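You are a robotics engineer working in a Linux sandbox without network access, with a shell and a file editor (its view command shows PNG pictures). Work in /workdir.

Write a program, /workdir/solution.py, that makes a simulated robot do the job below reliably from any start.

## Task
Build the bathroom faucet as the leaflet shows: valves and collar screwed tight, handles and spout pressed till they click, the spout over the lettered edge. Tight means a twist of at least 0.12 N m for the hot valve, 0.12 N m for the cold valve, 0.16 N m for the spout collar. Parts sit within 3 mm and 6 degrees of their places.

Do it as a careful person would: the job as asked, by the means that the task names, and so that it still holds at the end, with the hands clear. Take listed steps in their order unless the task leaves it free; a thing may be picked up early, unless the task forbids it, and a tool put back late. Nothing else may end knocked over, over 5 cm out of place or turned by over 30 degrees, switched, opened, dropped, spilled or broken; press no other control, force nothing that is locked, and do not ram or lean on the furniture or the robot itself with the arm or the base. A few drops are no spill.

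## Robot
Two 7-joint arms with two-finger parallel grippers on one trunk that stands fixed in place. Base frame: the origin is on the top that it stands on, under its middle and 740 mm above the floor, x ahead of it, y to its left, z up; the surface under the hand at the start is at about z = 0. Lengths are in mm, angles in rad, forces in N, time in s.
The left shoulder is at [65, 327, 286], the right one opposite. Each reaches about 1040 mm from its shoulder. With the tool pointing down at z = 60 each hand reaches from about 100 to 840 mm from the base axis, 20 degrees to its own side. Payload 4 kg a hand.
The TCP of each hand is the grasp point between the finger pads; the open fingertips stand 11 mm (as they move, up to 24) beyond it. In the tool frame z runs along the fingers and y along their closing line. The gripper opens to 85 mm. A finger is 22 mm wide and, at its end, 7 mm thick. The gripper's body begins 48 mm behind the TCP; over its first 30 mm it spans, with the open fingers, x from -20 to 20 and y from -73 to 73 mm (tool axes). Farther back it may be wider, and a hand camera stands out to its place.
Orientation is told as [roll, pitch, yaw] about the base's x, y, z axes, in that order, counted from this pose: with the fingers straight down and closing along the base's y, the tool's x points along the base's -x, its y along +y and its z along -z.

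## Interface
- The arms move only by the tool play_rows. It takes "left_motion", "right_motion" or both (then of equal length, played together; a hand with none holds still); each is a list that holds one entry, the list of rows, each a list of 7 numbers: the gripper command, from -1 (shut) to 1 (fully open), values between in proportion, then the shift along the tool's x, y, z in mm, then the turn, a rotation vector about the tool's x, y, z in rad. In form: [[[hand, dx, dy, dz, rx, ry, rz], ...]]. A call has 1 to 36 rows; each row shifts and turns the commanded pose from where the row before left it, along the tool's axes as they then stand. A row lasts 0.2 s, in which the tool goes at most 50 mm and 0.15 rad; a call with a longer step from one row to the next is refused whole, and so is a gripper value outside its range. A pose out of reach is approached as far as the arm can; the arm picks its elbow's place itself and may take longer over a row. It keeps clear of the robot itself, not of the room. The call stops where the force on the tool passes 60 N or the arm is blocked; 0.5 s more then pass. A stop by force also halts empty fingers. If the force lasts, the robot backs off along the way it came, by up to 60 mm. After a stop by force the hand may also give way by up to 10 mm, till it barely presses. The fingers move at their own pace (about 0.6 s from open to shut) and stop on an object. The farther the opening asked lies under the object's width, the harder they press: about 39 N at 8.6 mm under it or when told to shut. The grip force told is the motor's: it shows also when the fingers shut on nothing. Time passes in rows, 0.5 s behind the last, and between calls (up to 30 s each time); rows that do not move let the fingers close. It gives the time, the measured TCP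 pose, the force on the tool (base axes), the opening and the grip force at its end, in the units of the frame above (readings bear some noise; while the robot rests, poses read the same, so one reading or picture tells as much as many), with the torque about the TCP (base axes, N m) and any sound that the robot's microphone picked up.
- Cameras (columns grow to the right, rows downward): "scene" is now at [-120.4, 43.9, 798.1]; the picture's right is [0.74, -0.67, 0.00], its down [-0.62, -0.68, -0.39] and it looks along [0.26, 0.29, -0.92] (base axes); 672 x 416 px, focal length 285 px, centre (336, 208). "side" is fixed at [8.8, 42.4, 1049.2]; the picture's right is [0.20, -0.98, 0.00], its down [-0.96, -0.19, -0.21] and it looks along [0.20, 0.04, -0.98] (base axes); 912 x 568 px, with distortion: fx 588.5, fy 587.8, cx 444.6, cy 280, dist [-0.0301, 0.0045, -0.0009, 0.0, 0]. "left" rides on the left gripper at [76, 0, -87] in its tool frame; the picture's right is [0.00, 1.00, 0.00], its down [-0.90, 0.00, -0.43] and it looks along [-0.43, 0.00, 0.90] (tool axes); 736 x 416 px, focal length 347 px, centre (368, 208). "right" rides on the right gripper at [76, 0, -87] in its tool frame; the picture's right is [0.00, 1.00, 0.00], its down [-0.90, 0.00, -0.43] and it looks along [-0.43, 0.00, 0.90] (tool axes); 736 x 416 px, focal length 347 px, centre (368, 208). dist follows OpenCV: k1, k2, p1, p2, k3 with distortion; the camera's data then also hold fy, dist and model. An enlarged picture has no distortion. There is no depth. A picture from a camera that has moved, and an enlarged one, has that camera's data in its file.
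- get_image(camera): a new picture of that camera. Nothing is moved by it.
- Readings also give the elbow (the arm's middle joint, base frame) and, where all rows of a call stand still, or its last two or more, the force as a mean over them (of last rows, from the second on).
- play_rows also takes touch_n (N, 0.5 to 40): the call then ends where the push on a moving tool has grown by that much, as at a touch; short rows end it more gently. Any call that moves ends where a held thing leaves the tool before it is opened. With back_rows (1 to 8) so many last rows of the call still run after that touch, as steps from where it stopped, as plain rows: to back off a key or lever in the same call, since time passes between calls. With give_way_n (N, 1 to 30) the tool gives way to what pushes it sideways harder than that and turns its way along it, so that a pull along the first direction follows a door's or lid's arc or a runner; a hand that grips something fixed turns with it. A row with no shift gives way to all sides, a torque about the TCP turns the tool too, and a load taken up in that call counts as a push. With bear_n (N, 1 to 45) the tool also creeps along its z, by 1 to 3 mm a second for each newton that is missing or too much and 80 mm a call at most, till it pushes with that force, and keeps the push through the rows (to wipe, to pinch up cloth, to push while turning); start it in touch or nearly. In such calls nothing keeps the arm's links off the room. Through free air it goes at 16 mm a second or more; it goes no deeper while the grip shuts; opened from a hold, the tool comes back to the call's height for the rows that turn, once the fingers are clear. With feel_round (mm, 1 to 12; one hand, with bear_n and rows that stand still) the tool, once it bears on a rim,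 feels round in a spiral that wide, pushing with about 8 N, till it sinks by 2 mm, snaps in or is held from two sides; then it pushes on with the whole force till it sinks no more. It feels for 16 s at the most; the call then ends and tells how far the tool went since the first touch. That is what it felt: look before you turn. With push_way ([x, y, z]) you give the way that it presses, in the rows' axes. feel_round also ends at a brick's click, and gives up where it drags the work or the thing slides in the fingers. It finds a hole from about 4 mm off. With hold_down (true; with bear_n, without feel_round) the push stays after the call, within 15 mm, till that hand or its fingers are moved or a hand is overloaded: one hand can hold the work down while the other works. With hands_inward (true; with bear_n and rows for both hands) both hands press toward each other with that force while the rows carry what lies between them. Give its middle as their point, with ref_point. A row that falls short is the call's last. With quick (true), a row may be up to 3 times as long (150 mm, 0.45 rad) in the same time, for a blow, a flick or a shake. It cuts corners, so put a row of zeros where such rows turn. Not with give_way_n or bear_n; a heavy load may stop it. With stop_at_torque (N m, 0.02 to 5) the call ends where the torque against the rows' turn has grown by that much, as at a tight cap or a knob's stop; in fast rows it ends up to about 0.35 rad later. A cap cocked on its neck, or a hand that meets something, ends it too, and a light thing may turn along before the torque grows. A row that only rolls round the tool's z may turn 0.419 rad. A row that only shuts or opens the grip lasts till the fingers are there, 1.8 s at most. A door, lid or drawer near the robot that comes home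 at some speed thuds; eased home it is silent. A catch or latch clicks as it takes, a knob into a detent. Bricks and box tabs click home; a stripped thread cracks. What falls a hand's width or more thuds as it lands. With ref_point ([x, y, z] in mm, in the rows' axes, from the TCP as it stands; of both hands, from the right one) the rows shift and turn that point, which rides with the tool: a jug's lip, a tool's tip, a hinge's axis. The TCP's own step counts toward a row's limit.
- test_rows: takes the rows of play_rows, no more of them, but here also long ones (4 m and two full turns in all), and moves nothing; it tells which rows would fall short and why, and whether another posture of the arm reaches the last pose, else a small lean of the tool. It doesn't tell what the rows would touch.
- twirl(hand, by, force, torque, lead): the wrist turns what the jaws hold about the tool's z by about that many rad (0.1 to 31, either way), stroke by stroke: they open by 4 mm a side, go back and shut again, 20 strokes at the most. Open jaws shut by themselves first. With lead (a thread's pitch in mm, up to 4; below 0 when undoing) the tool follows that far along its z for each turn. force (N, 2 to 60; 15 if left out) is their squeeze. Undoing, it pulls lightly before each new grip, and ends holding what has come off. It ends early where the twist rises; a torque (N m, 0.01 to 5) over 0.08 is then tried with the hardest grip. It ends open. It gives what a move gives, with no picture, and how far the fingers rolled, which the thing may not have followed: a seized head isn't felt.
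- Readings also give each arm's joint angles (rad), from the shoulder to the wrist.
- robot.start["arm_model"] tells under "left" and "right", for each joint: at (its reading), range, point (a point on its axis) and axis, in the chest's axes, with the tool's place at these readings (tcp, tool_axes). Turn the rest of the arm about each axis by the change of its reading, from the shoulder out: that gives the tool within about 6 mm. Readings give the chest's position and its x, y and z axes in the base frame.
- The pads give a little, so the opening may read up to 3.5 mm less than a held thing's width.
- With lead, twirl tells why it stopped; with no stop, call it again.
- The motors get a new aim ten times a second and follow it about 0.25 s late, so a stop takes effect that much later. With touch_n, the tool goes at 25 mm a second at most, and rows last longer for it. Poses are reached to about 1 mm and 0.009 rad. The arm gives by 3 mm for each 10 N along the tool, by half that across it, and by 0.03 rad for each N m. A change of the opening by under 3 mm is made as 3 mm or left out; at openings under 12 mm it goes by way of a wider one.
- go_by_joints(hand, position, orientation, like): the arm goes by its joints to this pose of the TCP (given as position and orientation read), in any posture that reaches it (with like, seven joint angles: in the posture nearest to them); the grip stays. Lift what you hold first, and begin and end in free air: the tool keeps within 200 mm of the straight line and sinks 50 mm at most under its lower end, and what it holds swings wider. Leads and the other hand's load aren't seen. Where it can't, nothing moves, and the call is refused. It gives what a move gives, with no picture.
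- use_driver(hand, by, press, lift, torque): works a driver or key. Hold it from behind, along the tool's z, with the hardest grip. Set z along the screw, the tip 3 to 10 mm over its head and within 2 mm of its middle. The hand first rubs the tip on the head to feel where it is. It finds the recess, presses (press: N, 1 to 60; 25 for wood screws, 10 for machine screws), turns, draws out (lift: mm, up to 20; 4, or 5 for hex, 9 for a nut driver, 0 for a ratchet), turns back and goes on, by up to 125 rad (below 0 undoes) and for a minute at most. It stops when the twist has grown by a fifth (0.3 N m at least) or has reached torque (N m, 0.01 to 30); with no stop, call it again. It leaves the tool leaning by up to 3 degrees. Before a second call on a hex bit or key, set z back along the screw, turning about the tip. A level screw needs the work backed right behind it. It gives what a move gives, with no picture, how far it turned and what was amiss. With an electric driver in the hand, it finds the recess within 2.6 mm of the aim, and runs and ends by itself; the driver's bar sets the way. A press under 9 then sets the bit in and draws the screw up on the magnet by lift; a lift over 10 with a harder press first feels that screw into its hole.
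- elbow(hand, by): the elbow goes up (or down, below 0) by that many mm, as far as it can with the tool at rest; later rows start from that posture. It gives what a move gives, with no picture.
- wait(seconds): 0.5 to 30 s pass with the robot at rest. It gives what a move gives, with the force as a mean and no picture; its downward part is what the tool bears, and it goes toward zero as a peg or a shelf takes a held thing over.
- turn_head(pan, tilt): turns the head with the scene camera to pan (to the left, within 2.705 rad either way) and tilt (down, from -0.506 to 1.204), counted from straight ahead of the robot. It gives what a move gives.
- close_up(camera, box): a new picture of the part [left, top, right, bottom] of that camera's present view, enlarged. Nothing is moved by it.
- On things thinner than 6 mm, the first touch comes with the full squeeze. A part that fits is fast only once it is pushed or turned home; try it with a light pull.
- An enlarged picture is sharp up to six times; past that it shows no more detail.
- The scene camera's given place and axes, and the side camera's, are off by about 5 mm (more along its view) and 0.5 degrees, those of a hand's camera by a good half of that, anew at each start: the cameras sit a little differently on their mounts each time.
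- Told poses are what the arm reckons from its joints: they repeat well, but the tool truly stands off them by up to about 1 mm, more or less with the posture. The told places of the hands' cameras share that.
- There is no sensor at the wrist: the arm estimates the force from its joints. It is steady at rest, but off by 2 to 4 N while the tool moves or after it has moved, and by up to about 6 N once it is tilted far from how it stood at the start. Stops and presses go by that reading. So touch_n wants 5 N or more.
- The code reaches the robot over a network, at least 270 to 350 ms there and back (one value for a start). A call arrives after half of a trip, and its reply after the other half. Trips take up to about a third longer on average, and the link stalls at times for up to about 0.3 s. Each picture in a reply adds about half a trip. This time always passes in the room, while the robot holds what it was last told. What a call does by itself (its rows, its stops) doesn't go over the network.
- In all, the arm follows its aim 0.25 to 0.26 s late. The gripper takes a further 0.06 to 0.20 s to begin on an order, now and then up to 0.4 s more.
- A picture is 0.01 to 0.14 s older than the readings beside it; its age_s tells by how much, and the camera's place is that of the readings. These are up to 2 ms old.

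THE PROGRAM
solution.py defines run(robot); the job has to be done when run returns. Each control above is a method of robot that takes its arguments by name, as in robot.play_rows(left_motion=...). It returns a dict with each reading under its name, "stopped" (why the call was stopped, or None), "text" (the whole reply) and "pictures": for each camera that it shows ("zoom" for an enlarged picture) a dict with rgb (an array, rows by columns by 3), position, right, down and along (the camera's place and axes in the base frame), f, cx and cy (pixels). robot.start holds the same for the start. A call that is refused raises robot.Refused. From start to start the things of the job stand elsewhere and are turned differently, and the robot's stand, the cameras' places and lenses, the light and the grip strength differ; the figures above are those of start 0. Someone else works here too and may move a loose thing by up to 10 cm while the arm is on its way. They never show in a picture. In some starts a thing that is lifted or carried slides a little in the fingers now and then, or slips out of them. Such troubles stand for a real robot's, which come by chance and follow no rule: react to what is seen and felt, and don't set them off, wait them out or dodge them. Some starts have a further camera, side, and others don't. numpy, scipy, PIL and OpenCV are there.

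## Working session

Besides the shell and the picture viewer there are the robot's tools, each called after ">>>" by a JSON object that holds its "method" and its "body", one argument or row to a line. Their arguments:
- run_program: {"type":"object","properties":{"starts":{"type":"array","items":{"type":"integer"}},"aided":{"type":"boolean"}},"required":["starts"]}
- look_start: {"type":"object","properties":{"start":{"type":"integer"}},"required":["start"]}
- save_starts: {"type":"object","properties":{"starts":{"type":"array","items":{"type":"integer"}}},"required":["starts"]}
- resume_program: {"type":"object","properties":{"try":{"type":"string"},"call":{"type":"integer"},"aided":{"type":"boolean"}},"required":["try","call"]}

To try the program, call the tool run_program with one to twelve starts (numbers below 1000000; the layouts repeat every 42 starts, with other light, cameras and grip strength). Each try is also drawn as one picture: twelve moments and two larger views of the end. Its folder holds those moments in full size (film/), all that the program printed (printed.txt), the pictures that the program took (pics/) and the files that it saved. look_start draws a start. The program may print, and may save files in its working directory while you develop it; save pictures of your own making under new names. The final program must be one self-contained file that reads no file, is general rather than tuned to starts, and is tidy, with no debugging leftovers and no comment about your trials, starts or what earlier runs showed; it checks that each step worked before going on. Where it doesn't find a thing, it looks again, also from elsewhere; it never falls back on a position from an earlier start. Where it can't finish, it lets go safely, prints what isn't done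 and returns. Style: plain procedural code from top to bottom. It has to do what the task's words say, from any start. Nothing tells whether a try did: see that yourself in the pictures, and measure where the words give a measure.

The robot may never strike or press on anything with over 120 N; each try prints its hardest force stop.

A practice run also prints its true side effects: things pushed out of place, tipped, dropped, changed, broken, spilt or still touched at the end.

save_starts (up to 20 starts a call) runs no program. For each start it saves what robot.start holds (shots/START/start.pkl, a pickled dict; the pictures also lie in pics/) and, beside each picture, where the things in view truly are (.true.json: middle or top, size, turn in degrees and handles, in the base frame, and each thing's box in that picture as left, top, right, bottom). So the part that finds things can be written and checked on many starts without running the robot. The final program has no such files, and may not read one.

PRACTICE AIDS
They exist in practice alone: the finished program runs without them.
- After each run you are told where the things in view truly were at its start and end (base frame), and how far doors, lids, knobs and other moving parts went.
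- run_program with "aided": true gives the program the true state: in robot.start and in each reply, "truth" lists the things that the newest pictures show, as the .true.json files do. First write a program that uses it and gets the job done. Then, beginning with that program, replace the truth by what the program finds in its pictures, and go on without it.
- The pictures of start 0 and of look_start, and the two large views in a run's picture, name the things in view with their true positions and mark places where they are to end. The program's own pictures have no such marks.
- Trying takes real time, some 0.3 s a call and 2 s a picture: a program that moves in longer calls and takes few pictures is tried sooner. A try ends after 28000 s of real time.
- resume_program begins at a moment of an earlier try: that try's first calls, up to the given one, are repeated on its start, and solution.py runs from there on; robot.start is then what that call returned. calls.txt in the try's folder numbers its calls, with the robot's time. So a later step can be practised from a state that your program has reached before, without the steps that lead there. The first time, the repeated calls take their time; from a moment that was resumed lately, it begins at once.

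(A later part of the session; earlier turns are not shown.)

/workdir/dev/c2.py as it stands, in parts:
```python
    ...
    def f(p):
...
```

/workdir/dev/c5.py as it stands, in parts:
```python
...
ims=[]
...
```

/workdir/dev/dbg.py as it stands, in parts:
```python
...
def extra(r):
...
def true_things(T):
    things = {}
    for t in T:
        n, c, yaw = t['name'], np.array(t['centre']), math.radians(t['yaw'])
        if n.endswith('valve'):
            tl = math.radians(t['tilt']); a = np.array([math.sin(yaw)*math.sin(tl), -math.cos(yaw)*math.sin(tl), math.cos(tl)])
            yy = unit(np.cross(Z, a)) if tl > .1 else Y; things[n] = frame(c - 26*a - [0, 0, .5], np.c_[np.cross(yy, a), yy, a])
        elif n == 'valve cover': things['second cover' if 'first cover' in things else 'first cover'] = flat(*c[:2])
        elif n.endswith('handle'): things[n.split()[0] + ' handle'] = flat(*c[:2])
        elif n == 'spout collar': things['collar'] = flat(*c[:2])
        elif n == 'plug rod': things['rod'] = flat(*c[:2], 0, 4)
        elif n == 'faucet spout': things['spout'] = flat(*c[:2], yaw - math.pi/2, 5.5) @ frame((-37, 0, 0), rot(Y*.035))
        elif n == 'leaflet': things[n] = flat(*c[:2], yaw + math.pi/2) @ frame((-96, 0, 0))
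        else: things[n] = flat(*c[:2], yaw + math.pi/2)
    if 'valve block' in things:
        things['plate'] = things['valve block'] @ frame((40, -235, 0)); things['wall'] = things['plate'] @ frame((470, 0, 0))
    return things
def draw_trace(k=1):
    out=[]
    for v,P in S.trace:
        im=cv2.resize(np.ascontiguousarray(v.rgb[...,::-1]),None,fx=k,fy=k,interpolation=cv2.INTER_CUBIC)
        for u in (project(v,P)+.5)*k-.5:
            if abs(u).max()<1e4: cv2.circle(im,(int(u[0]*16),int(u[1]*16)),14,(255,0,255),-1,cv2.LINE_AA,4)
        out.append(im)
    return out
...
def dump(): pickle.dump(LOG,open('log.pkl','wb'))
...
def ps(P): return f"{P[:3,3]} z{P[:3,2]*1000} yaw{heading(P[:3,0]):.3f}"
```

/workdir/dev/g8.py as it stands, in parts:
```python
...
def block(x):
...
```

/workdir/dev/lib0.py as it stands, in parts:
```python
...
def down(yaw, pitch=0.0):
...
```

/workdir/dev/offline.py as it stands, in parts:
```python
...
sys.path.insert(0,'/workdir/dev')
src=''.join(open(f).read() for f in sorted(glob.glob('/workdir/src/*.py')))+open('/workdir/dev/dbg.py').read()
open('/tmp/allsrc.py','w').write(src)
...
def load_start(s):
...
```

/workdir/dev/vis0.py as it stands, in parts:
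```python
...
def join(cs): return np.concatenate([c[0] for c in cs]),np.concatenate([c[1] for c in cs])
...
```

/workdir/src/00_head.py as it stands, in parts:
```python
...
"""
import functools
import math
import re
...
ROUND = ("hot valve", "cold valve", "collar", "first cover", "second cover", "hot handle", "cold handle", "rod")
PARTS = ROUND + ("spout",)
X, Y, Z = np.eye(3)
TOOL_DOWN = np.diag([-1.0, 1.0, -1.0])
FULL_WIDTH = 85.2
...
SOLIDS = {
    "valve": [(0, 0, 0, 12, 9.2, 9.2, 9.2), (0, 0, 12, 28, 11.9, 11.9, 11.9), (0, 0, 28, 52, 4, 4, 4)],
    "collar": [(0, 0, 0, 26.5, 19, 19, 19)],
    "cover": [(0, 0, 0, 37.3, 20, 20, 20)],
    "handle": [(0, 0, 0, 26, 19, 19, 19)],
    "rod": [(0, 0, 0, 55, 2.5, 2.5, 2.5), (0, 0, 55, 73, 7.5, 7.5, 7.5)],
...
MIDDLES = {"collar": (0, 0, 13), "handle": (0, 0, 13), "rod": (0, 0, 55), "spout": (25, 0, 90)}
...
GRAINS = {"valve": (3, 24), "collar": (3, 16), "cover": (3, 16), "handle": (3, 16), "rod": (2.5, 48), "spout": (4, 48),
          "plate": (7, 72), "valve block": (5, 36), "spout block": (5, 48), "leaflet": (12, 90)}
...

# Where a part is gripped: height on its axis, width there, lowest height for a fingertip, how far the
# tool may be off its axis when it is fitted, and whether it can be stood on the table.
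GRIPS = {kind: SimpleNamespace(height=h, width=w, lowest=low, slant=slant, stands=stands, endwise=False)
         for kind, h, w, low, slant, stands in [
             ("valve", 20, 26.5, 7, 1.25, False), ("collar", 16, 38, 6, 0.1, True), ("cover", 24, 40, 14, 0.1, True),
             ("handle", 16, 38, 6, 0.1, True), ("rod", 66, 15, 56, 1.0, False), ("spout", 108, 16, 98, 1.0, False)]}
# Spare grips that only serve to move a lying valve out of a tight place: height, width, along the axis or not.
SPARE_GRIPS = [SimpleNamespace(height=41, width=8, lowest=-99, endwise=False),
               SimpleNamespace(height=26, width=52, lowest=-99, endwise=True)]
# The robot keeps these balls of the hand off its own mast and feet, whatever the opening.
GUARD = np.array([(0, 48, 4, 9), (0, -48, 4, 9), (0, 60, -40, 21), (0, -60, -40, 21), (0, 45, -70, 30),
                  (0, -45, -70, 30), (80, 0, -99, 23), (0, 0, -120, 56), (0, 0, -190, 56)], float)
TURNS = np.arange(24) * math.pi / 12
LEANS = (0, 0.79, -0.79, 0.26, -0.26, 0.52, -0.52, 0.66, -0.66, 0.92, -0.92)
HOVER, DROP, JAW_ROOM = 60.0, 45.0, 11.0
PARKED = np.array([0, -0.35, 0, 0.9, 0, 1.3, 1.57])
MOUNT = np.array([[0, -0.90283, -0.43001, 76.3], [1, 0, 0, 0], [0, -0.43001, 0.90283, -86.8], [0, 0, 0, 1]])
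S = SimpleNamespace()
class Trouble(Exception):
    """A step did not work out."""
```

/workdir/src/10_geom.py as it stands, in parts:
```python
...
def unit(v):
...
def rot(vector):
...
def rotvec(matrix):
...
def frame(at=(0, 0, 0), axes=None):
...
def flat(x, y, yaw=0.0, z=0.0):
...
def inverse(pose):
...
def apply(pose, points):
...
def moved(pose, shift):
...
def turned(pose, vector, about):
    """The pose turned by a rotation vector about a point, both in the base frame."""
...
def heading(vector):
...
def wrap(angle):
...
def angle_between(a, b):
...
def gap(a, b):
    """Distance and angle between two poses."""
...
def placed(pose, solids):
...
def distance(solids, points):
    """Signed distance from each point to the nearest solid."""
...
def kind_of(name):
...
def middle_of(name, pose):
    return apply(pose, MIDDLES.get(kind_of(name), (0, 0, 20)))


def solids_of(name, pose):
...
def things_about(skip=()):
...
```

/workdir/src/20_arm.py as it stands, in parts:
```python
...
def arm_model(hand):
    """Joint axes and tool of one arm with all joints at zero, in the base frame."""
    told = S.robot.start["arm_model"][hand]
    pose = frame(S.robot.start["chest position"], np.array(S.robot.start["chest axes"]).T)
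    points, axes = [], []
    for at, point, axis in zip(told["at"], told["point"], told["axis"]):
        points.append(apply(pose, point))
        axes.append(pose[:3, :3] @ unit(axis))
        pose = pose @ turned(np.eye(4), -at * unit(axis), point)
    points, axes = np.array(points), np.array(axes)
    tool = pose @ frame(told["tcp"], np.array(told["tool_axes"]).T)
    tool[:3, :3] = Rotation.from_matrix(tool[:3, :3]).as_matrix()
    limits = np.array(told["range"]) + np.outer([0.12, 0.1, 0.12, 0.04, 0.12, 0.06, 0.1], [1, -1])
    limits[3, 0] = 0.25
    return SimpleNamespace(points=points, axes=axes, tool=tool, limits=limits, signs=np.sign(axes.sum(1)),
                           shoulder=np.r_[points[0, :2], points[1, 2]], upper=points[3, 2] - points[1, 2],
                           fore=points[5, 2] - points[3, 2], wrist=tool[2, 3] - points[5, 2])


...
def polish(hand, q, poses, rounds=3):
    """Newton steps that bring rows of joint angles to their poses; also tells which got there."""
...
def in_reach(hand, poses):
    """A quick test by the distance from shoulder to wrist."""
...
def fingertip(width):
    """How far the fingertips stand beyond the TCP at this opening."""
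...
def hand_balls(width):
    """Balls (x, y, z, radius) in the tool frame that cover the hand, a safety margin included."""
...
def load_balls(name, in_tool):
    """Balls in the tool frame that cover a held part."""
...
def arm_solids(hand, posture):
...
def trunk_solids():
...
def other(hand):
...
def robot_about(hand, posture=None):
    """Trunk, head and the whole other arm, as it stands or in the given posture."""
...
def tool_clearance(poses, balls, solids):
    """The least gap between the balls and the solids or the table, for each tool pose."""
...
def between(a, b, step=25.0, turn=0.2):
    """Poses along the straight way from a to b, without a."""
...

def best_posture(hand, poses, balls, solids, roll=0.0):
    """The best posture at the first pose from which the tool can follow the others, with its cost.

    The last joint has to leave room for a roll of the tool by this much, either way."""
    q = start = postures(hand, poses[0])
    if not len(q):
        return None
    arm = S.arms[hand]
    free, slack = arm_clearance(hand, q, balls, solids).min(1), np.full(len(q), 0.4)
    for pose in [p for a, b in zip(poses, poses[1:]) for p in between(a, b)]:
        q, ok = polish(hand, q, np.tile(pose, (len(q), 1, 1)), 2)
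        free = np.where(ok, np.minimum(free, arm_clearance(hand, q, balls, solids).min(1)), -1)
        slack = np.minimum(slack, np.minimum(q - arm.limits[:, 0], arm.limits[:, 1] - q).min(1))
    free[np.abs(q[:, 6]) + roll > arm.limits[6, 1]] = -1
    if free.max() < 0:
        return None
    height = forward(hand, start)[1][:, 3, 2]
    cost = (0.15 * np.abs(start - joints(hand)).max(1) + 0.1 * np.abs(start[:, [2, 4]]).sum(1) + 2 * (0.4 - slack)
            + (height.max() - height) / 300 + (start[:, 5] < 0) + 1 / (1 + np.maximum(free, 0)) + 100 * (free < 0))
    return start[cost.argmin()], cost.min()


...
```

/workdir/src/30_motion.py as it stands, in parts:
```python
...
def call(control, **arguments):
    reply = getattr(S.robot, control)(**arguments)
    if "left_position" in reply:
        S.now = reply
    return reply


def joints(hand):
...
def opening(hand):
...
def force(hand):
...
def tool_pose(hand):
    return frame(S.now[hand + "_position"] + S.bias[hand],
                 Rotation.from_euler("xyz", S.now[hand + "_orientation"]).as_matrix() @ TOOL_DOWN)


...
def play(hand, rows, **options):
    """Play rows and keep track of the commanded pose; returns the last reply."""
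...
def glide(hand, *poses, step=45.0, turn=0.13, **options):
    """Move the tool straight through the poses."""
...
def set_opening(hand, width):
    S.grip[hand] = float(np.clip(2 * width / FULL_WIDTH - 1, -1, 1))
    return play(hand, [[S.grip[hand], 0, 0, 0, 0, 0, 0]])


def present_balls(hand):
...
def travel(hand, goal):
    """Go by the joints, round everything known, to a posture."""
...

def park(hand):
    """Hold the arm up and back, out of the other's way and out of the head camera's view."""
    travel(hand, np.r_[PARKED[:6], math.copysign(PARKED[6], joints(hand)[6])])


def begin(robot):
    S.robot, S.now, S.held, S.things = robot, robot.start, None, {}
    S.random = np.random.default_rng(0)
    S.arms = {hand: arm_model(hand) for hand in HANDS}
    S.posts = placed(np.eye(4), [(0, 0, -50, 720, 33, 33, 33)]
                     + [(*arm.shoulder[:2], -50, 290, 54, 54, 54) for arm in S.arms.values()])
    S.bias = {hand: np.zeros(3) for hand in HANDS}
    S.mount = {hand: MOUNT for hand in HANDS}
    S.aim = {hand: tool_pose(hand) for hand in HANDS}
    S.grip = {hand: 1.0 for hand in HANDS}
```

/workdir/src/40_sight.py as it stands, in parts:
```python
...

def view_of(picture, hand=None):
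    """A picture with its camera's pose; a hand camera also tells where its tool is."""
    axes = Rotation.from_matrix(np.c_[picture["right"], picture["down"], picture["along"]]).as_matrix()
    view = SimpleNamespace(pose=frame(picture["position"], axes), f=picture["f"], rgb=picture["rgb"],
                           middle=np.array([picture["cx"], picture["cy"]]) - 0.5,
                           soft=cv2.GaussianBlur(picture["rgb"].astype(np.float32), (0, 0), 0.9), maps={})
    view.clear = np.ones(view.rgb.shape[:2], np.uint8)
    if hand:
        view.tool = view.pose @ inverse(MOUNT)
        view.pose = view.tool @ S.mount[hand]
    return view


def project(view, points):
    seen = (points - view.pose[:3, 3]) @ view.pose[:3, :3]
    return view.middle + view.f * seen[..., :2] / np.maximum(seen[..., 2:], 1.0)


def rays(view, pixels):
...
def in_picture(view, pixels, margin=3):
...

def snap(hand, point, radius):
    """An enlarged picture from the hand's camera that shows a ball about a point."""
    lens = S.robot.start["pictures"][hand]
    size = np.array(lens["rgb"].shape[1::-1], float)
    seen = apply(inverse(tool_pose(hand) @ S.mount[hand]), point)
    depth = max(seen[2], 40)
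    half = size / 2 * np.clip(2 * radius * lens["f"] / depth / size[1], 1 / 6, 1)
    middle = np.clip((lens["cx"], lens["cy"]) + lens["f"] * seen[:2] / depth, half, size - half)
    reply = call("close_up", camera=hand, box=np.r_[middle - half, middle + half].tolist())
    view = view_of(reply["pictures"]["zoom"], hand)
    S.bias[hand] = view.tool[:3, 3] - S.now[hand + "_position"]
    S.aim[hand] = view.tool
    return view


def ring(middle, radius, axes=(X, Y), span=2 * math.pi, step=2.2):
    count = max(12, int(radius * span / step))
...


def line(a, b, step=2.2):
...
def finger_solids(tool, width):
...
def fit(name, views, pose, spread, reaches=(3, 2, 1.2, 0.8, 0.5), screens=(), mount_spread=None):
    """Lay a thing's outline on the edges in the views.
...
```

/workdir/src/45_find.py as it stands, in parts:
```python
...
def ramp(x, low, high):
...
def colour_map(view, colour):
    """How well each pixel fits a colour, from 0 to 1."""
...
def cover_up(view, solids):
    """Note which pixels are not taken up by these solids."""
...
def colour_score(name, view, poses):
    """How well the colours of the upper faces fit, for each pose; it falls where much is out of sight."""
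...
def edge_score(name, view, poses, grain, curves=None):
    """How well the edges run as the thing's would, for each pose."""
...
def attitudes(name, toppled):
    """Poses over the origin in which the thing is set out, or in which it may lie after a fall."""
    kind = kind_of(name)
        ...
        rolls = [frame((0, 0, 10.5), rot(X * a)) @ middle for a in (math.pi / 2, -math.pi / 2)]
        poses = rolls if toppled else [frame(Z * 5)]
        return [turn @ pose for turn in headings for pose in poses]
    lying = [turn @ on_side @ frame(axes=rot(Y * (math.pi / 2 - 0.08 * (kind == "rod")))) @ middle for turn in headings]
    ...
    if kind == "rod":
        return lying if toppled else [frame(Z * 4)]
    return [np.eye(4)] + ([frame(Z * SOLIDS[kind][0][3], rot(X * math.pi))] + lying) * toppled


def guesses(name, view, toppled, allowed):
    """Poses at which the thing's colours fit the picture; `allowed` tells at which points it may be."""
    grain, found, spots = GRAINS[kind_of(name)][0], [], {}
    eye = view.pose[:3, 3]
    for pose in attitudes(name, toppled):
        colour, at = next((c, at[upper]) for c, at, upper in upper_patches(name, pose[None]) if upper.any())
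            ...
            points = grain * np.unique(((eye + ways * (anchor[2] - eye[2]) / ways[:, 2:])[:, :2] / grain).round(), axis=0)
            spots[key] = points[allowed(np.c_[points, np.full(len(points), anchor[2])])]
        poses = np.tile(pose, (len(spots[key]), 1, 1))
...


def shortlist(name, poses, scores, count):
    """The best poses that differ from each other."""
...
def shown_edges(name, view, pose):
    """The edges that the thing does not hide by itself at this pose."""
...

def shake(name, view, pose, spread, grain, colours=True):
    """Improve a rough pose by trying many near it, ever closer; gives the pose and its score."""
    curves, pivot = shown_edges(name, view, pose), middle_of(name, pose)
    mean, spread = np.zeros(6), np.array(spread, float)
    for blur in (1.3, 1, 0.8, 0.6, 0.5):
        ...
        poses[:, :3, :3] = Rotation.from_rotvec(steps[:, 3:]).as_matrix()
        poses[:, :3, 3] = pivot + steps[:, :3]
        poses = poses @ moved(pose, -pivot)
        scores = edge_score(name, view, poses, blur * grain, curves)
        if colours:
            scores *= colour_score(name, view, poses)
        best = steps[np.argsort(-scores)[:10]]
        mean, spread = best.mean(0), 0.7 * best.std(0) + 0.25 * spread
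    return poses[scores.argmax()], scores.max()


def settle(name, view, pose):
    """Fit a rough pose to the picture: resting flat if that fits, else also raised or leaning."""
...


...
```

View /workdir/view/a.png

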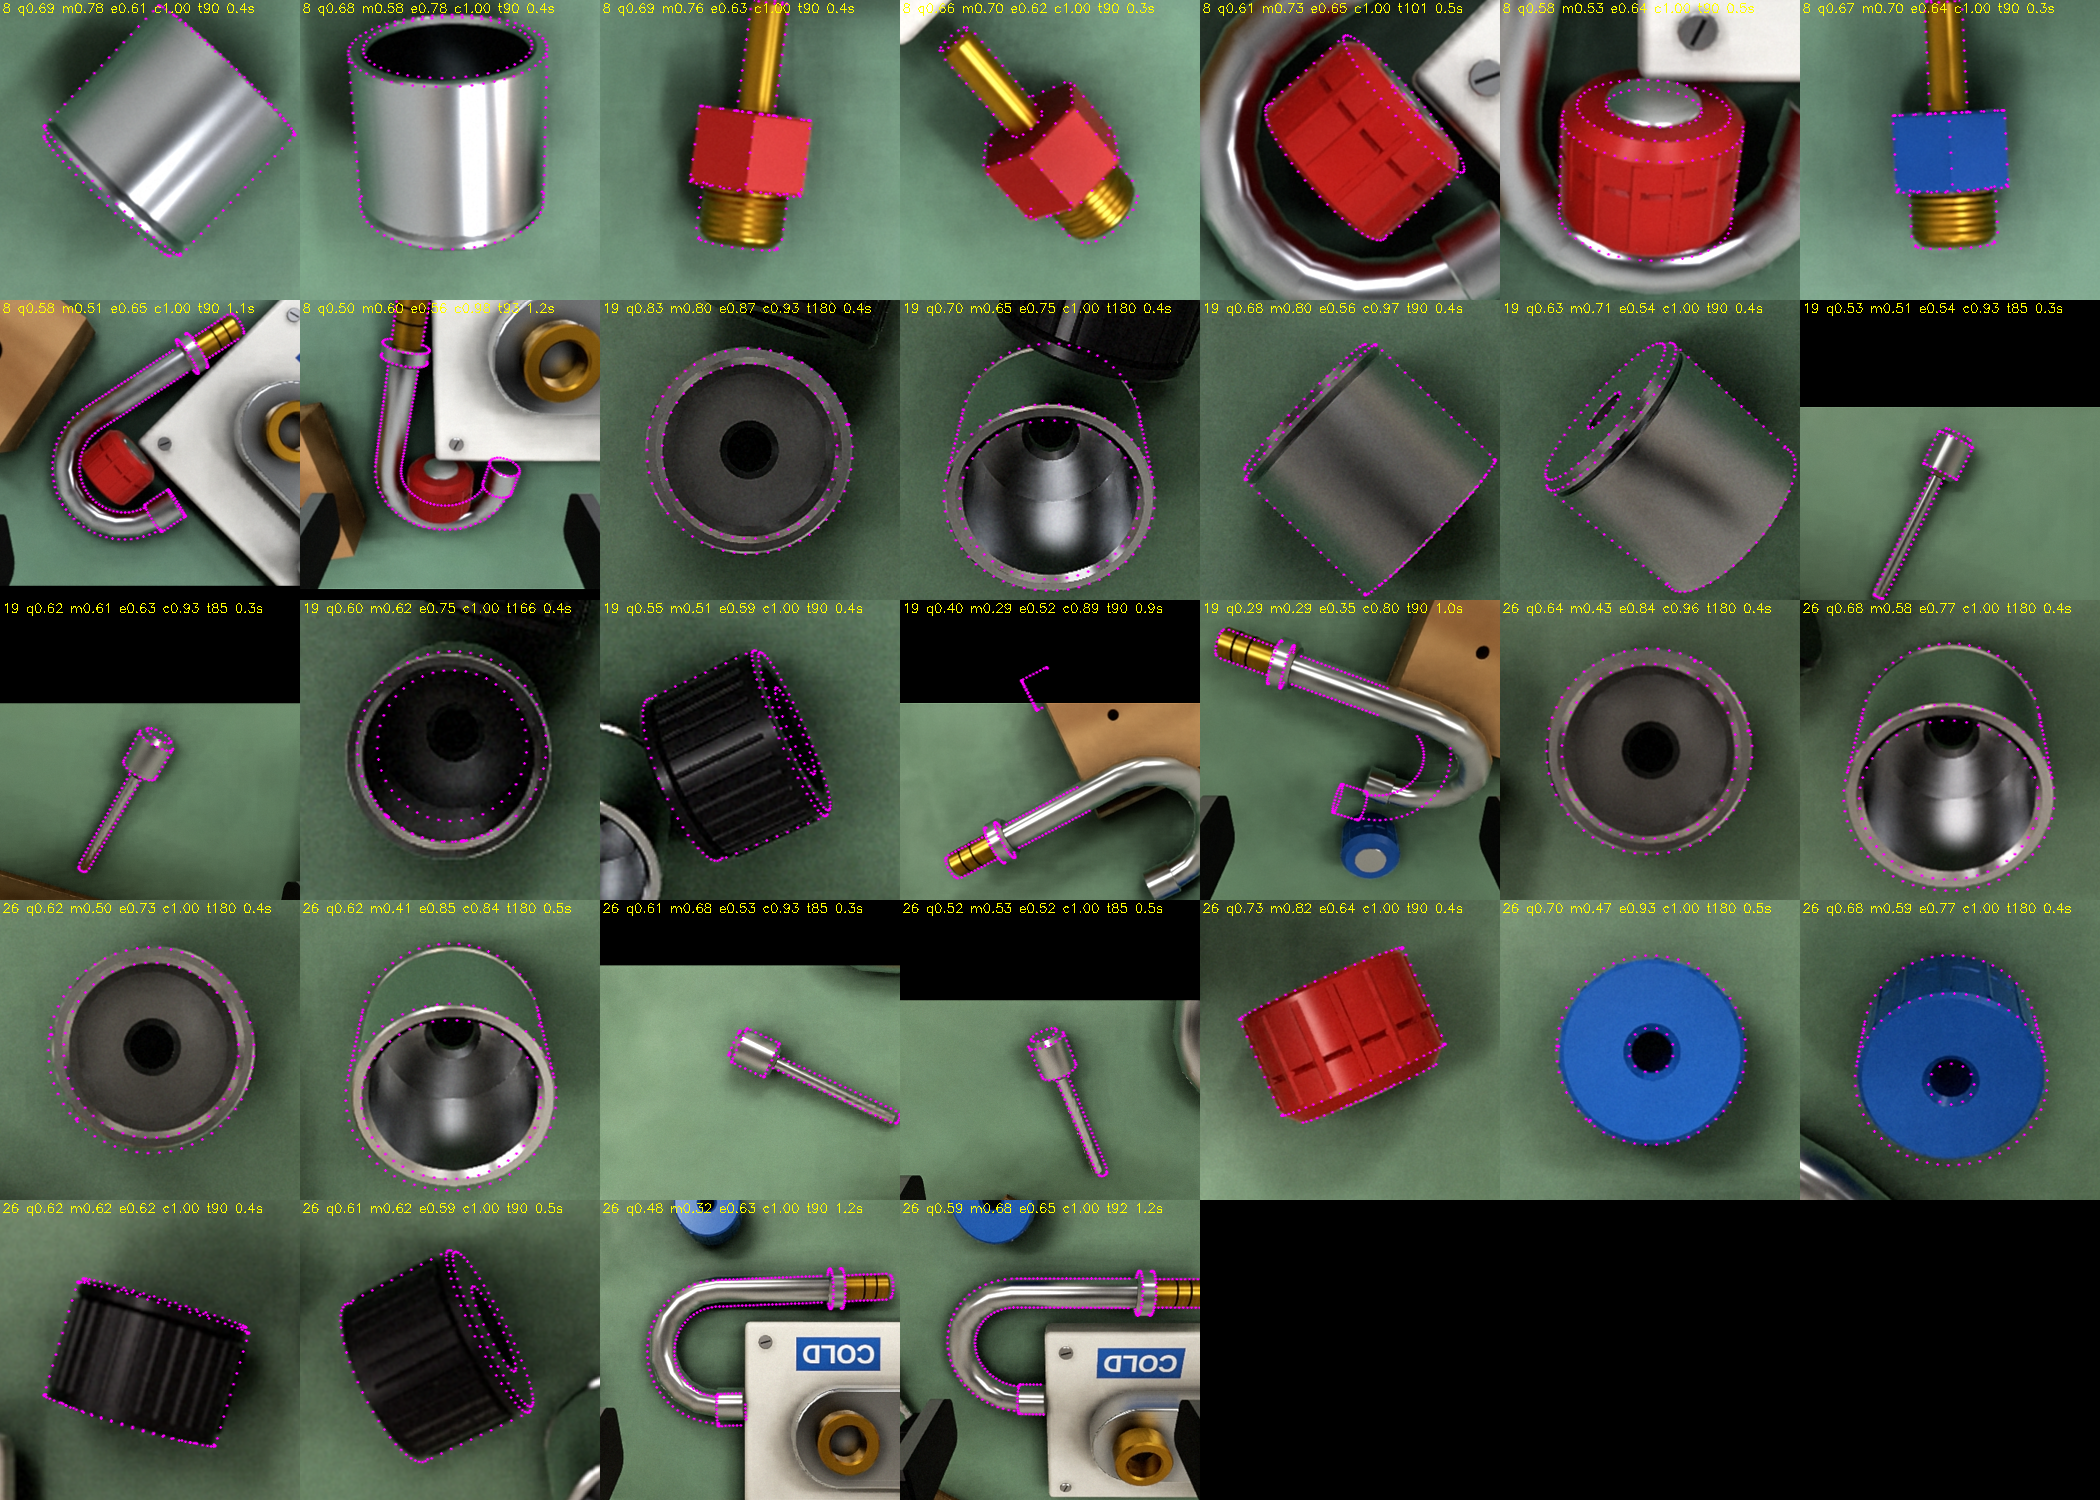

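```bash
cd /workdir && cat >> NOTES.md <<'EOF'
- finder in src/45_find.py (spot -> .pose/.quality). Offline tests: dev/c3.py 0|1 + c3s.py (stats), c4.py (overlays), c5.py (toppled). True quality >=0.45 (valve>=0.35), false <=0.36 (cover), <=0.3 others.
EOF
python3 - <<'EOF'
p='src/00_head.py'; s=open(p).read()
old=s[s.index('# Where a part is gripped'):s.index('# The robot keeps these balls')]
s=s.replace(old,'''# Where a part is gripped: height on its axis, width there, lowest height for a fingertip, how far the
# tool may be off its axis when it is fitted, and whether it can be stood on the table.
GRIPS = {kind: SimpleNamespace(height=h, width=w, lowest=low, slant=slant, stands=stands)
         for kind, h, w, low, slant, stands in [
             ("valve", 20, 26.5, 7, 1.25, False), ("collar", 16, 38, 6, 0.3, True), ("cover", 24, 40, 14, 0.55, True),
             ("handle", 16, 38, 6, 0.55, True), ("rod", 66, 15, 56, 1.0, False), ("spout", 108, 16, 98, 1.0, False),
             ("lying spout", 78, 16, 50, 1.0, False)]}
# Where a part goes in the plate's frame: x, y, and the height of its lower end where it enters, where it
# comes to rest by itself, and where it is home.
SEATS = {name: SimpleNamespace(x=x, y=y, entry=entry, rest=rest, home=home) for name, x, y, entry, rest, home in [
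    ("hot valve", 0, 75, 52, 46, 40), ("cold valve", 0, -75, 52, 46, 40), ("collar", 0, 0, 60, 46, 38),
    ("first cover", 0, 75, 92, 38, 38), ("second cover", 0, -75, 92, 38, 38), ("hot handle", 0, 75, 92, 78, 77),
    ("cold handle", 0, -75, 92, 78, 77), ("rod", 38, 0, 68, 38, 38), ("spout", 0, 0, 64, 37.6, 36.3)]}
PITCHES, TWIST = {"valve": 1.5, "collar": 2.0}, 0.35
''')
s=s.replace('''PARTS = ROUND + ("spout",)
''','''PARTS = ROUND + ("spout",)
BLOCKS = ("spout block", "valve block")
''')
s=s.replace("HOVER, DROP, JAW_ROOM = 60.0, 45.0, 11.0","HOVER, JAW_ROOM, SURE = 60.0, 11.0, 0.4")
open(p,'w').write(s)

p='src/20_arm.py'; s=open(p).read()
s=s.replace("limits[3, 0] = 0.25","limits[3, 0] = 0.18")
old=s[s.index('def best_posture'):s.index('    q = start = postures')]
s=s.replace(old,'''def best_posture(hand, poses, balls, solids):
    """The best posture at the first pose from which the tool can follow the others, with its cost."""
''')
s=s.replace("    free[np.abs(q[:, 6]) + roll > arm.limits[6, 1]] = -1\n","")
s=s.replace("q, ok = polish(hand, q, np.tile(pose, (len(q), 1, 1)), 2)\n        free","q, ok = polish(hand, q, np.tile(pose, (len(q), 1, 1)))\n        free")
s=s.replace("for p in between(a, b)]:","for p in between(a, b, 25, 0.3)]:")
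open(p,'w').write(s)

p='src/30_motion.py'; s=open(p).read()
s=s.replace('''        S.now = reply
    return reply''','''        S.now = reply
    S.clicks += len(re.findall("heard:.*(?:snap|click)", reply["text"]))
    return reply''')
s=s.replace('frame(S.now[hand + "_position"] + S.bias[hand],','frame(S.now[hand + "_position"],')
old=s[s.index('def park'):]
s=s.replace(old,'''def park(hand):
    """Hold the arm up and back, out of the other's way and out of the head camera's view."""
    if not parked(hand):
        travel(hand, np.r_[PARKED[:6], math.copysign(PARKED[6], joints(hand)[6])])


def parked(hand):
    return np.abs(joints(hand) - PARKED)[:6].max() < 0.1


def go(stance):
    """Make room for the arm and bring it to the first pose of a planned way."""
    park(other(stance.hand))
    travel(stance.hand, stance.posture)


def begin(robot):
    S.robot, S.now, S.held, S.clicks = robot, robot.start, None, 0
    S.things, S.last_seen, S.plates, S.toppled, S.done = {}, {}, {}, set(), []
    S.random = np.random.default_rng(0)
    S.arms = {hand: arm_model(hand) for hand in HANDS}
    S.posts = placed(np.eye(4), [(0, 0, -50, 720, 33, 33, 33)]
                     + [(*arm.shoulder[:2], -50, 290, 54, 54, 54) for arm in S.arms.values()])
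    S.offsets = {hand: [] for hand in HANDS}
    S.mount = {hand: MOUNT for hand in HANDS}
    S.aim = {hand: tool_pose(hand) for hand in HANDS}
    S.grip = {hand: 1.0 for hand in HANDS}
''')
s=s.replace('''    S.grip[hand] = float(np.clip(2 * width / FULL_WIDTH - 1, -1, 1))
    return play''','''    S.grip[hand] = float(np.clip(2 * width / FULL_WIDTH - 1, -1, 1))
    return play''')
open(p,'w').write(s)

p='src/40_sight.py'; s=open(p).read()
old=s[s.index('def view_of'):s.index('def project')]
s=s.replace(old,'''def view_of(picture):
    axes = Rotation.from_matrix(np.c_[picture["right"], picture["down"], picture["along"]]).as_matrix()
    return SimpleNamespace(pose=frame(picture["position"], axes), f=picture["f"], rgb=picture["rgb"], maps={},
                           middle=np.array([picture["cx"], picture["cy"]]) - 0.5, hiding=[],
                           clear=np.ones(picture["rgb"].shape[:2], np.uint8),
                           soft=cv2.GaussianBlur(picture["rgb"].astype(np.float32), (0, 0), 0.9))


''')
old=s[s.index('def snap'):s.index('def ring')]
s=s.replace(old,'''def snap(camera, point=None, radius=None):
    """A new picture, enlarged to show a ball about a point if one is given, and what of the robot is in it."""
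    if point is None:
        view = view_of(call("get_image", camera=camera)["pictures"][camera])
    else:
        lens = S.robot.start["pictures"][camera]
        size = np.array(lens["rgb"].shape[1::-1], float)
        seen = apply(inverse(S.head if camera == "scene" else tool_pose(camera) @ S.mount[camera]), point)
        depth = max(seen[2], 40)
        half = size / 2 * np.clip(2 * radius * lens["f"] / depth / size[1], 1 / 6, 1)
        middle = np.clip((lens["cx"], lens["cy"]) + lens["f"] * seen[:2] / depth, half, size - half)
        view = view_of(call("close_up", camera=camera, box=np.r_[middle - half, middle + half].tolist())["pictures"]["zoom"])
    view.hiding = trunk_solids()
    for hand in HANDS:
        view.hiding += arm_solids(hand, joints(hand))[:2 if hand == camera else None]
    if camera == "scene":
        S.head = view.pose
    else:
        # The told place of a hand's camera is steadier than the tool's reading, but stands off it a little.
        tool = view.pose @ inverse(MOUNT)
        S.offsets[camera].append(S.now[camera + "_position"] - tool[:3, 3])
        view.tool = S.aim[camera] = moved(tool, np.mean(S.offsets[camera][:6], 0))
        view.pose = view.tool @ S.mount[camera]
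        view.hiding += finger_solids(view.tool, opening(camera))
    S.log(camera, view)  # DEBUG
    return view


''')
open(p,'w').write(s)

p='src/45_find.py'; s=open(p).read()
s=s.replace('''        poses[:, :3, 3] = pivot + steps[:, :3]
''','''        poses[:, :3, 3] = pivot + steps[:, :3] + steps[:, 2:3] * slope
''')
s=s.replace('''def shake(name, view, pose, spread, grain, colours=True):
    """Improve a rough pose by trying many near it, ever closer; gives the pose and its score."""
    curves, pivot = shown_edges(name, view, pose), middle_of(name, pose)
''','''def shake(name, view, pose, spread, grain, on_table=True):
    """Improve a rough pose by trying many near it, ever closer.

    A thing on the table is judged by its colours too, and it rises along the line of sight."""
    curves, pivot = shown_edges(name, view, pose), middle_of(name, pose)
    sight = view.pose[:3, 3] - pivot
    slope = on_table * (sight / sight[2] - Z)
''')
s=s.replace("        if colours:\n","        if on_table:\n").replace("    return poses[scores.argmax()], scores.max()","    return poses[scores.argmax()]")
old=s[s.index('def settle'):]
s=s.replace(old,'''def judge(name, view, found):
    """Give a fit its quality, from 0 to 1, by its edges and colours."""
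    found.colour = colour_score(name, view, found.pose[None])[0]
    found.edge = edge_score(name, view, found.pose[None], 0.5 * GRAINS[kind_of(name)][0],
                            shown_edges(name, view, found.pose))[0]
    found.quality = (found.match + found.edge) / 2 * ramp(found.colour, 0.35, 0.85)
    return found


def settle(name, view, pose):
    """Fit a rough pose to the picture: resting flat if that fits, else also raised or leaning."""
    grain, headings = GRAINS[kind_of(name)]
    turn = (name not in ROUND or "valve" in name or abs(pose[2, 2]) < 0.95) * 3 / headings
    screens, fits = things_about([name, "wall"]), []
    for rise, tilt in [(0, 0), (3, 0.2), (10, 0.25)][:3 if name in S.toppled else 2 if "valve" in name[-5:] else 1]:
        spread = np.array([grain, grain, rise + 0.5, tilt, tilt, turn])
        rough = shake(name, view, pose, spread, grain)
        found = judge(name, view, fit(name, [view], rough, spread, (0.6 * grain, 1.2, 0.8, 0.5), screens))
        found.quality -= 0.3 * tilt + (load_balls(name, found.pose) @ (0, 0, 1, -0.9)).min() < -5 if rise else 0
        fits.append(found)
        if found.quality > 0.55:
            break
    return max(fits, key=lambda found: found.quality)


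def spot(name, view, within):
    """The best fit of the thing in the picture, clear of the other things, or None."""
    tall = [s for thing in ("leaflet", "spout") if thing != name and thing in S.things for s in solids_of(thing, S.things[thing])]
    cover_up(view, view.hiding + tall)
    poses, scores = guesses(name, view, within)
    keep = possible(name, poses)
    poses, scores = poses[keep], scores[keep]
    for k in range(0, len(poses), 3000):
        scores[k:k + 3000] *= edge_score(name, view, poses[k:k + 3000], GRAINS[kind_of(name)][0])
    fits = [settle(name, view, pose) for pose in shortlist(name, poses, scores, 6 if name in S.toppled else 3)]
    best = max((f for f in fits if possible(name, f.pose[None])[0]), key=lambda found: found.quality, default=None)
    S.log(name, view, best)  # DEBUG
    return best


def possible(name, poses):
    """Which poses are not taken by another thing; rod and spout stand only in their block."""
    others = things_about([name, "wall"] + (["plate", *BLOCKS] if name in PARTS else list(PARTS)))
    free = distance(others, middle_of(name, poses)) > 7
    if name in ("rod", "spout") and "spout block" in S.things:
        in_block = distance(solids_of("spout block", S.things["spout block"]), poses[:, :3, 3] + 12 * Z) < 0
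        free &= in_block | (poses[:, 2, 2] < 0.9)
    if name == "leaflet":
        free &= poses[:, :3, 0] @ S.things["plate"][:3, 0] > 0.7
    return free
''')
s=s.replace('''        found.quality -= 0.3 * tilt + (load_balls(name, found.pose) @ (0, 0, 1, -0.9)).min() < -5 if rise else 0
''','''        if rise:
            found.quality -= 0.3 * tilt + ((load_balls(name, found.pose) @ (0, 0, 1, -0.9)).min() < -5)
''')
s=s.replace('''def guesses(name, view, toppled, allowed):
    """Poses at which the thing's colours fit the picture; `allowed` tells at which points it may be."""''','''def guesses(name, view, within):
    """Poses at which the thing's colours fit the picture; `within` tells at which points it may be."""''')
s=s.replace("for pose in attitudes(name, toppled):","for pose in attitudes(name, name in S.toppled):").replace("points[allowed(","points[within(")
s=s.replace('''        poses = rolls if toppled else [frame(Z * 5)]
        return [turn @ pose for turn in headings for pose in poses]''','''        return [turn @ pose for turn in headings for pose in [frame(Z * 5)] + rolls * toppled]''')
s=s.replace("return lying if toppled else [frame(Z * 4)]","return [frame(Z * 4)] + lying * toppled")
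s=s.replace('"""Poses over the origin in which the thing is set out, or in which it may lie after a fall."""','"""Poses over the origin in which the thing is set out, and those in which it may lie after a fall."""')
open(p,'w').write(s)

p='src/10_geom.py'; s=open(p).read()
s=s.replace('''    return apply(pose, MIDDLES.get(kind_of(name), (0, 0, 20)))''','''    return pose[..., :3, 3] + pose[..., :3, :3] @ MIDDLES.get(kind_of(name), (0, 0, 20))''')
open(p,'w').write(s)
EOF
cat > src/50_plan.py <<'EOF'


# ---------------------------------------------------------------- choosing grasps and rests

def backed(pose, by=HOVER):
    return pose @ frame((0, 0, -by))


def seat(name, height):
    """The part's pose over its place on the plate, at this height."""
    return S.things["plate"] @ flat(SEATS[name].x, SEATS[name].y, math.pi * (name == "spout"), height)


def grip_on(name, pose):
    return GRIPS["lying spout" if name == "spout" and pose[2, 2] < 0.7 else kind_of(name)]


def grasp_of(name, pose, closing, lean):
    """The tool pose that holds the part, closing along a level direction and leaning about it."""
    axis, grip = pose[:3, 2], grip_on(name, pose)
    axes = rot(closing * lean) @ np.c_[np.cross(closing, -Z), closing, -Z]
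    tip = apply(pose, (0, 0, grip.height)) + 10 * axes[:, 2]
    tip += axis * max(0, grip.lowest - (tip - pose[:3, 3]) @ axis + 11 * abs(axes[:, 0] @ axis)) * (axis[2] > -0.5)
    tip += Z * max(0, 2.2 - tip[2] + 11 * abs(axes[2, 0]))
    return frame(tip - fingertip(grip.width) * axes[:, 2], axes)


def closings(name, pose):
    """Level directions along which the jaws can close on the part, in groups that grip it alike."""
    if abs(pose[2, 2]) < (0.9 if name == "spout" else 0.99):
        return [[s * unit(np.cross(pose[:3, 2], Z))] for s in (1, -1)]
    if name == "spout":
        return [[s * unit(pose[:3, 1] * (1, 1, 0))] for s in (1, -1)]
    return [[rot(Z * a) @ Y for a in TURNS]]


def in_grasp(name, pose, tool):
    """The part in the tool frame; a round part is given the turn that puts its y along the closing line."""
    held = inverse(tool) @ pose
    return held if name == "spout" else held @ flat(0, 0, heading(held[1, :2]) - math.pi / 2)


def stance(hand, paths, balls, solids):
    """The best of several tool paths for one hand, with its posture and cost, or None."""
    paths = [path for path in map(np.array, paths) if in_reach(hand, path).all()]
    if not paths:
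        return None
    paths = np.array(paths)
    free = tool_clearance(paths.reshape(-1, 4, 4), balls, solids).reshape(len(paths), -1).min(1)
    reach = paths[:, 1, :3, 3] - S.arms[hand].wrist * paths[:, 1, :3, 2] - S.arms[hand].shoulder
    facing = (paths[:, 1, :3, 0] * unit(reach * (1, 1, 0))).sum(1)
    costs = 1 / (1 + np.maximum(free, 0)) + 0.1 * np.abs(facing) + np.abs(np.linalg.norm(reach, axis=1) - 500) / 500
    found = []
    for k in [k for k in np.argsort(costs) if free[k] > 0][:16]:
        best = best_posture(hand, paths[k], balls, solids)
        if best:
            found.append(SimpleNamespace(hand=hand, above=paths[k, 0], at=paths[k, 1], path=paths[k], posture=best[0],
                                         cost=costs[k] + best[1] + 0.15 * parked(hand)))
        if len(found) == 3:
            break
    return min(found, key=lambda f: f.cost, default=None)


def surroundings(hand, name):
    return things_about([name]) + robot_about(hand, PARKED)


def either_hand(name, paths, balls):
    """The better of the two hands' stances for work on this part, or None."""
    found = [stance(hand, paths, balls, surroundings(hand, name)) for hand in HANDS]
    return min(filter(None, found), key=lambda f: f.cost, default=None)


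def picks(name, pose, most_slant=math.pi):
    """The ways to take the part where it is, with the tool at most this far off the part's axis."""
    grip, tilt = grip_on(name, pose), angle_between(pose[:3, 2], Z)
    solids = {hand: surroundings(hand, name) for hand in HANDS}
    for lean in LEANS + (tilt, -tilt) * (0.14 < tilt < 0.9):
        for group in closings(name, pose):
            tools = [grasp_of(name, pose, closing, lean) for closing in group]
            slant = angle_between(pose[:3, 2], -tools[0][:3, 2])
            palm = distance(solids_of(name, pose), apply(tools[0], [(x, 0, -62) for x in (-15, 0, 15)])).min()
            for hand in HANDS if slant <= most_slant and palm > 20 else ():
                pick = stance(hand, [[backed(tool), tool] for tool in tools], hand_balls(grip.width + JAW_ROOM), solids[hand])
                if pick:
                    pick.in_tool, pick.grip, pick.lean = in_grasp(name, pose, pick.at), grip, lean
                    pick.cost += 2 * lean ** 2
                    yield pick


def set_down(name, pick, poses, rise):
    """The best way to bring the part, held as in this pick, straight down to one of the poses, or None."""
    tools = [tool for tool in np.array(poses) @ inverse(pick.in_tool) if tool[2, 2] < -0.3]
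    place = stance(pick.hand, [[moved(tool, Z * rise), tool] for tool in tools],
                   hand_balls(pick.grip.width + JAW_ROOM), surroundings(pick.hand, name))
    if place:
        place.cost += 2 * angle_between(place.at[:3, 2], -Z) ** 2
    return place


def spun(name, pose):
    """The poses that are all the same for this part."""
    return [pose] if name == "spout" else [pose @ flat(0, 0, a) for a in TURNS]


def seat_poses(name):
    """The poses at which the part is let go in its place, and the height from which it comes down."""
    return spun(name, seat(name, SEATS[name].rest)), SEATS[name].entry - SEATS[name].rest + 20


def rests(name):
    """Poses on free table where the part can be put down to be taken anew; each as a list of equals."""
    spots = table_spots(30, 130) + 20 * Z
    room = distance(things_about([name]) + trunk_solids(), spots)
    reach = np.array([np.abs(np.linalg.norm(spots - arm.shoulder, axis=1) - 500) for arm in S.arms.values()])
    chosen = []
    for k in np.argsort(reach.min(0) / 4 + reach.max(0) / 8 - np.minimum(room, 90)):
        if room[k] > 45 + 45 * (name == "spout") and all(np.linalg.norm(spots[k] - c) > 100 for c in chosen):
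            chosen.append(spots[k])
    for x, y, _ in chosen[:4] if GRIPS[kind_of(name)].stands else ():
        yield spun(name, flat(x, y))
    lying = [pose for pose in attitudes(name, True) if abs(pose[2, 2]) < 0.2]
    for x, y, _ in chosen[:4]:
        for pose in S.random.permutation(lying)[:14]:
            pose = moved(pose, (x, y, 0))
            yield [pose] if name == "spout" else [pose, pose @ flat(0, 0, math.pi)]


def best_way(name, options, poses, rise):
    """The cheapest of the first few picks from which the part can be set down at one of the poses, or None."""
    ways = []
    for pick in options:
        place = set_down(name, pick, poses, rise)
        if place:
            ways.append(SimpleNamespace(pick=pick, cost=pick.cost + place.cost, poses=poses, rise=rise))
        if len(ways) == (8 if kind_of(name) == "valve" else 2):
            break
    return min(ways, key=lambda way: way.cost, default=None)


def straight_way(name, pose):
    return best_way(name, picks(name, pose, grip_on(name, pose).slant), *seat_poses(name))


def way_by_rest(name, pose):
    """A way to a rest on the table from which the part can go on to its place, or None."""
    options = list(picks(name, pose))
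    for poses in rests(name) if options else ():
        able = [pick for pick in options if ((np.array(poses) @ inverse(pick.in_tool))[:, 2, 2] < -0.55).any()]
        if able and (any(picks(name, poses[0], 0.85)) if pose[2, 2] < -0.5 else straight_way(name, poses[0])):
            way = best_way(name, able, poses, 45)
            if way:
                return way
    return None
EOF
cat > src/55_look.py <<'EOF'


# ---------------------------------------------------------------- looking for things

def on_table(points, margin=0):
    place = apply(inverse(S.things["plate"]), points)[:, :2]
    return ((place > S.table[0] + margin) & (place < S.table[1] - margin)).all(1)


def table_spots(step, margin):
    """A grid on the table, as far as the arms reach."""
    low, high = S.table + [[margin], [-margin]]
    spots = apply(S.things["plate"], [(x, y, 0) for x in np.arange(low[0], high[0], step)
                                      for y in np.arange(low[1], high[1], step)])
    return spots[np.min([np.linalg.norm(spots - arm.shoulder, axis=1) for arm in S.arms.values()], 0) < 850]


def near(point, radius):
    return lambda points: np.linalg.norm((points - point)[:, :2], axis=1) < radius


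def in_sight(eye, points, solids):
    """Which points the eye sees past big things."""
    along = np.linspace(0.03, 0.85, 24)[:, None, None]
    return distance(solids, points + along * (eye - points)).min(0) > 0


def notice(name, view, within=on_table, least=SURE):
    """Note where the thing is, if the picture shows it."""
    found = spot(name, view, within)
    if found and found.quality > least:
        S.things[name], S.last_seen[name] = found.pose, middle_of(name, found.pose)
        return True
    return False


def missing():
    return [name for name in (*BLOCKS, "spout", *ROUND) if name not in S.things and not (S.held and S.held.name == name)]


def measure_table(view):
    """The table's edges in the plate's frame; the wall is taken to stand at the far one."""
    top = cv2.morphologyEx((colour_map(view, "table") > 0.5).astype(np.uint8), cv2.MORPH_OPEN, np.ones((3, 3)))
    pixels = np.argwhere(top)
    pieces, ways = cv2.connectedComponents(top)[1][tuple(pixels.T)], rays(view, pixels[:, ::-1])
    points = view.pose[:3, 3] + ways * view.pose[2, 3] / np.maximum(-ways[:, 2:], 0.05)
    points = apply(inverse(S.things["plate"]), points)[:, :2]
    points = points[np.isin(pieces, pieces[np.linalg.norm(points, axis=1) < 400])]
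    S.table = np.percentile(points, [0.1, 99.7], axis=0)
    S.things["wall"] = S.things["plate"] @ frame(X * S.table[1, 0])


def find_plate():
    """Find plate, table and leaflet with the head alone, before an arm moves."""
    for pan in (None, 0, 0.8, -0.8, 0.4, -0.4):
        if pan is not None:
            call("turn_head", pan=pan, tilt=1.15)
        view = snap("scene")
        if notice("plate", view, near(np.zeros(3), 900), 0.15):
            rough = S.things.pop("plate")[:3, 3]
            if notice("plate", snap("scene", rough, 170), near(rough, 40), 0.33):
                measure_table(view)
                notice("leaflet", view)
                return
    raise Trouble("the plate is not to be seen")


def head_views(about):
    """Enlarged pictures from the head that cover the table, the nearest to a point first."""
    for hand in HANDS:
        park(hand)
    call("turn_head", pan=0.0, tilt=1.15)
    wide, spots = snap("scene"), table_spots(40, 20)
    spots = spots[in_picture(wide, project(wide, spots), 15)]
    while len(spots):
        nearest = spots[np.linalg.norm(spots - about, axis=1).argmin()]
        point = spots[np.linalg.norm(spots - nearest, axis=1) < 230].mean(0)
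        view = snap("scene", point, 220)
        yield view
        spots = spots[~in_picture(view, project(view, spots), 35) & (spots != nearest).any(1)]


def viewpoints(hand, point, far, tips=(0.44, 0.1, 0.75, -0.2)):
    """Postures, with their costs, from which the hand's camera has the point in the middle of its picture."""
    solids, found = surroundings(hand, None), []
    for tip in tips:
        for yaw in TURNS[::2]:
            tool = frame(axes=rot(Z * yaw) @ TOOL_DOWN @ rot(Y * tip))
            tool = moved(tool, point - apply(tool @ MOUNT, (0, 0, far)))
            tall = [solid for solid in solids if distance([solid], point[None])[0] > 15]
            if in_sight((tool @ MOUNT)[:3, 3], point[None], tall)[0]:
                found += filter(None, [best_posture(hand, [tool], present_balls(hand), solids)])
        if len(found) > 3:
            break
    return found


def look_at(point, far, chance=0.0):
    """Bring a hand's camera over the point and tell which; chance varies the choice of the viewpoint."""
    options = [SimpleNamespace(hand=hand, posture=posture, cost=cost + 0.5 * parked(hand) + chance * S.random.random())
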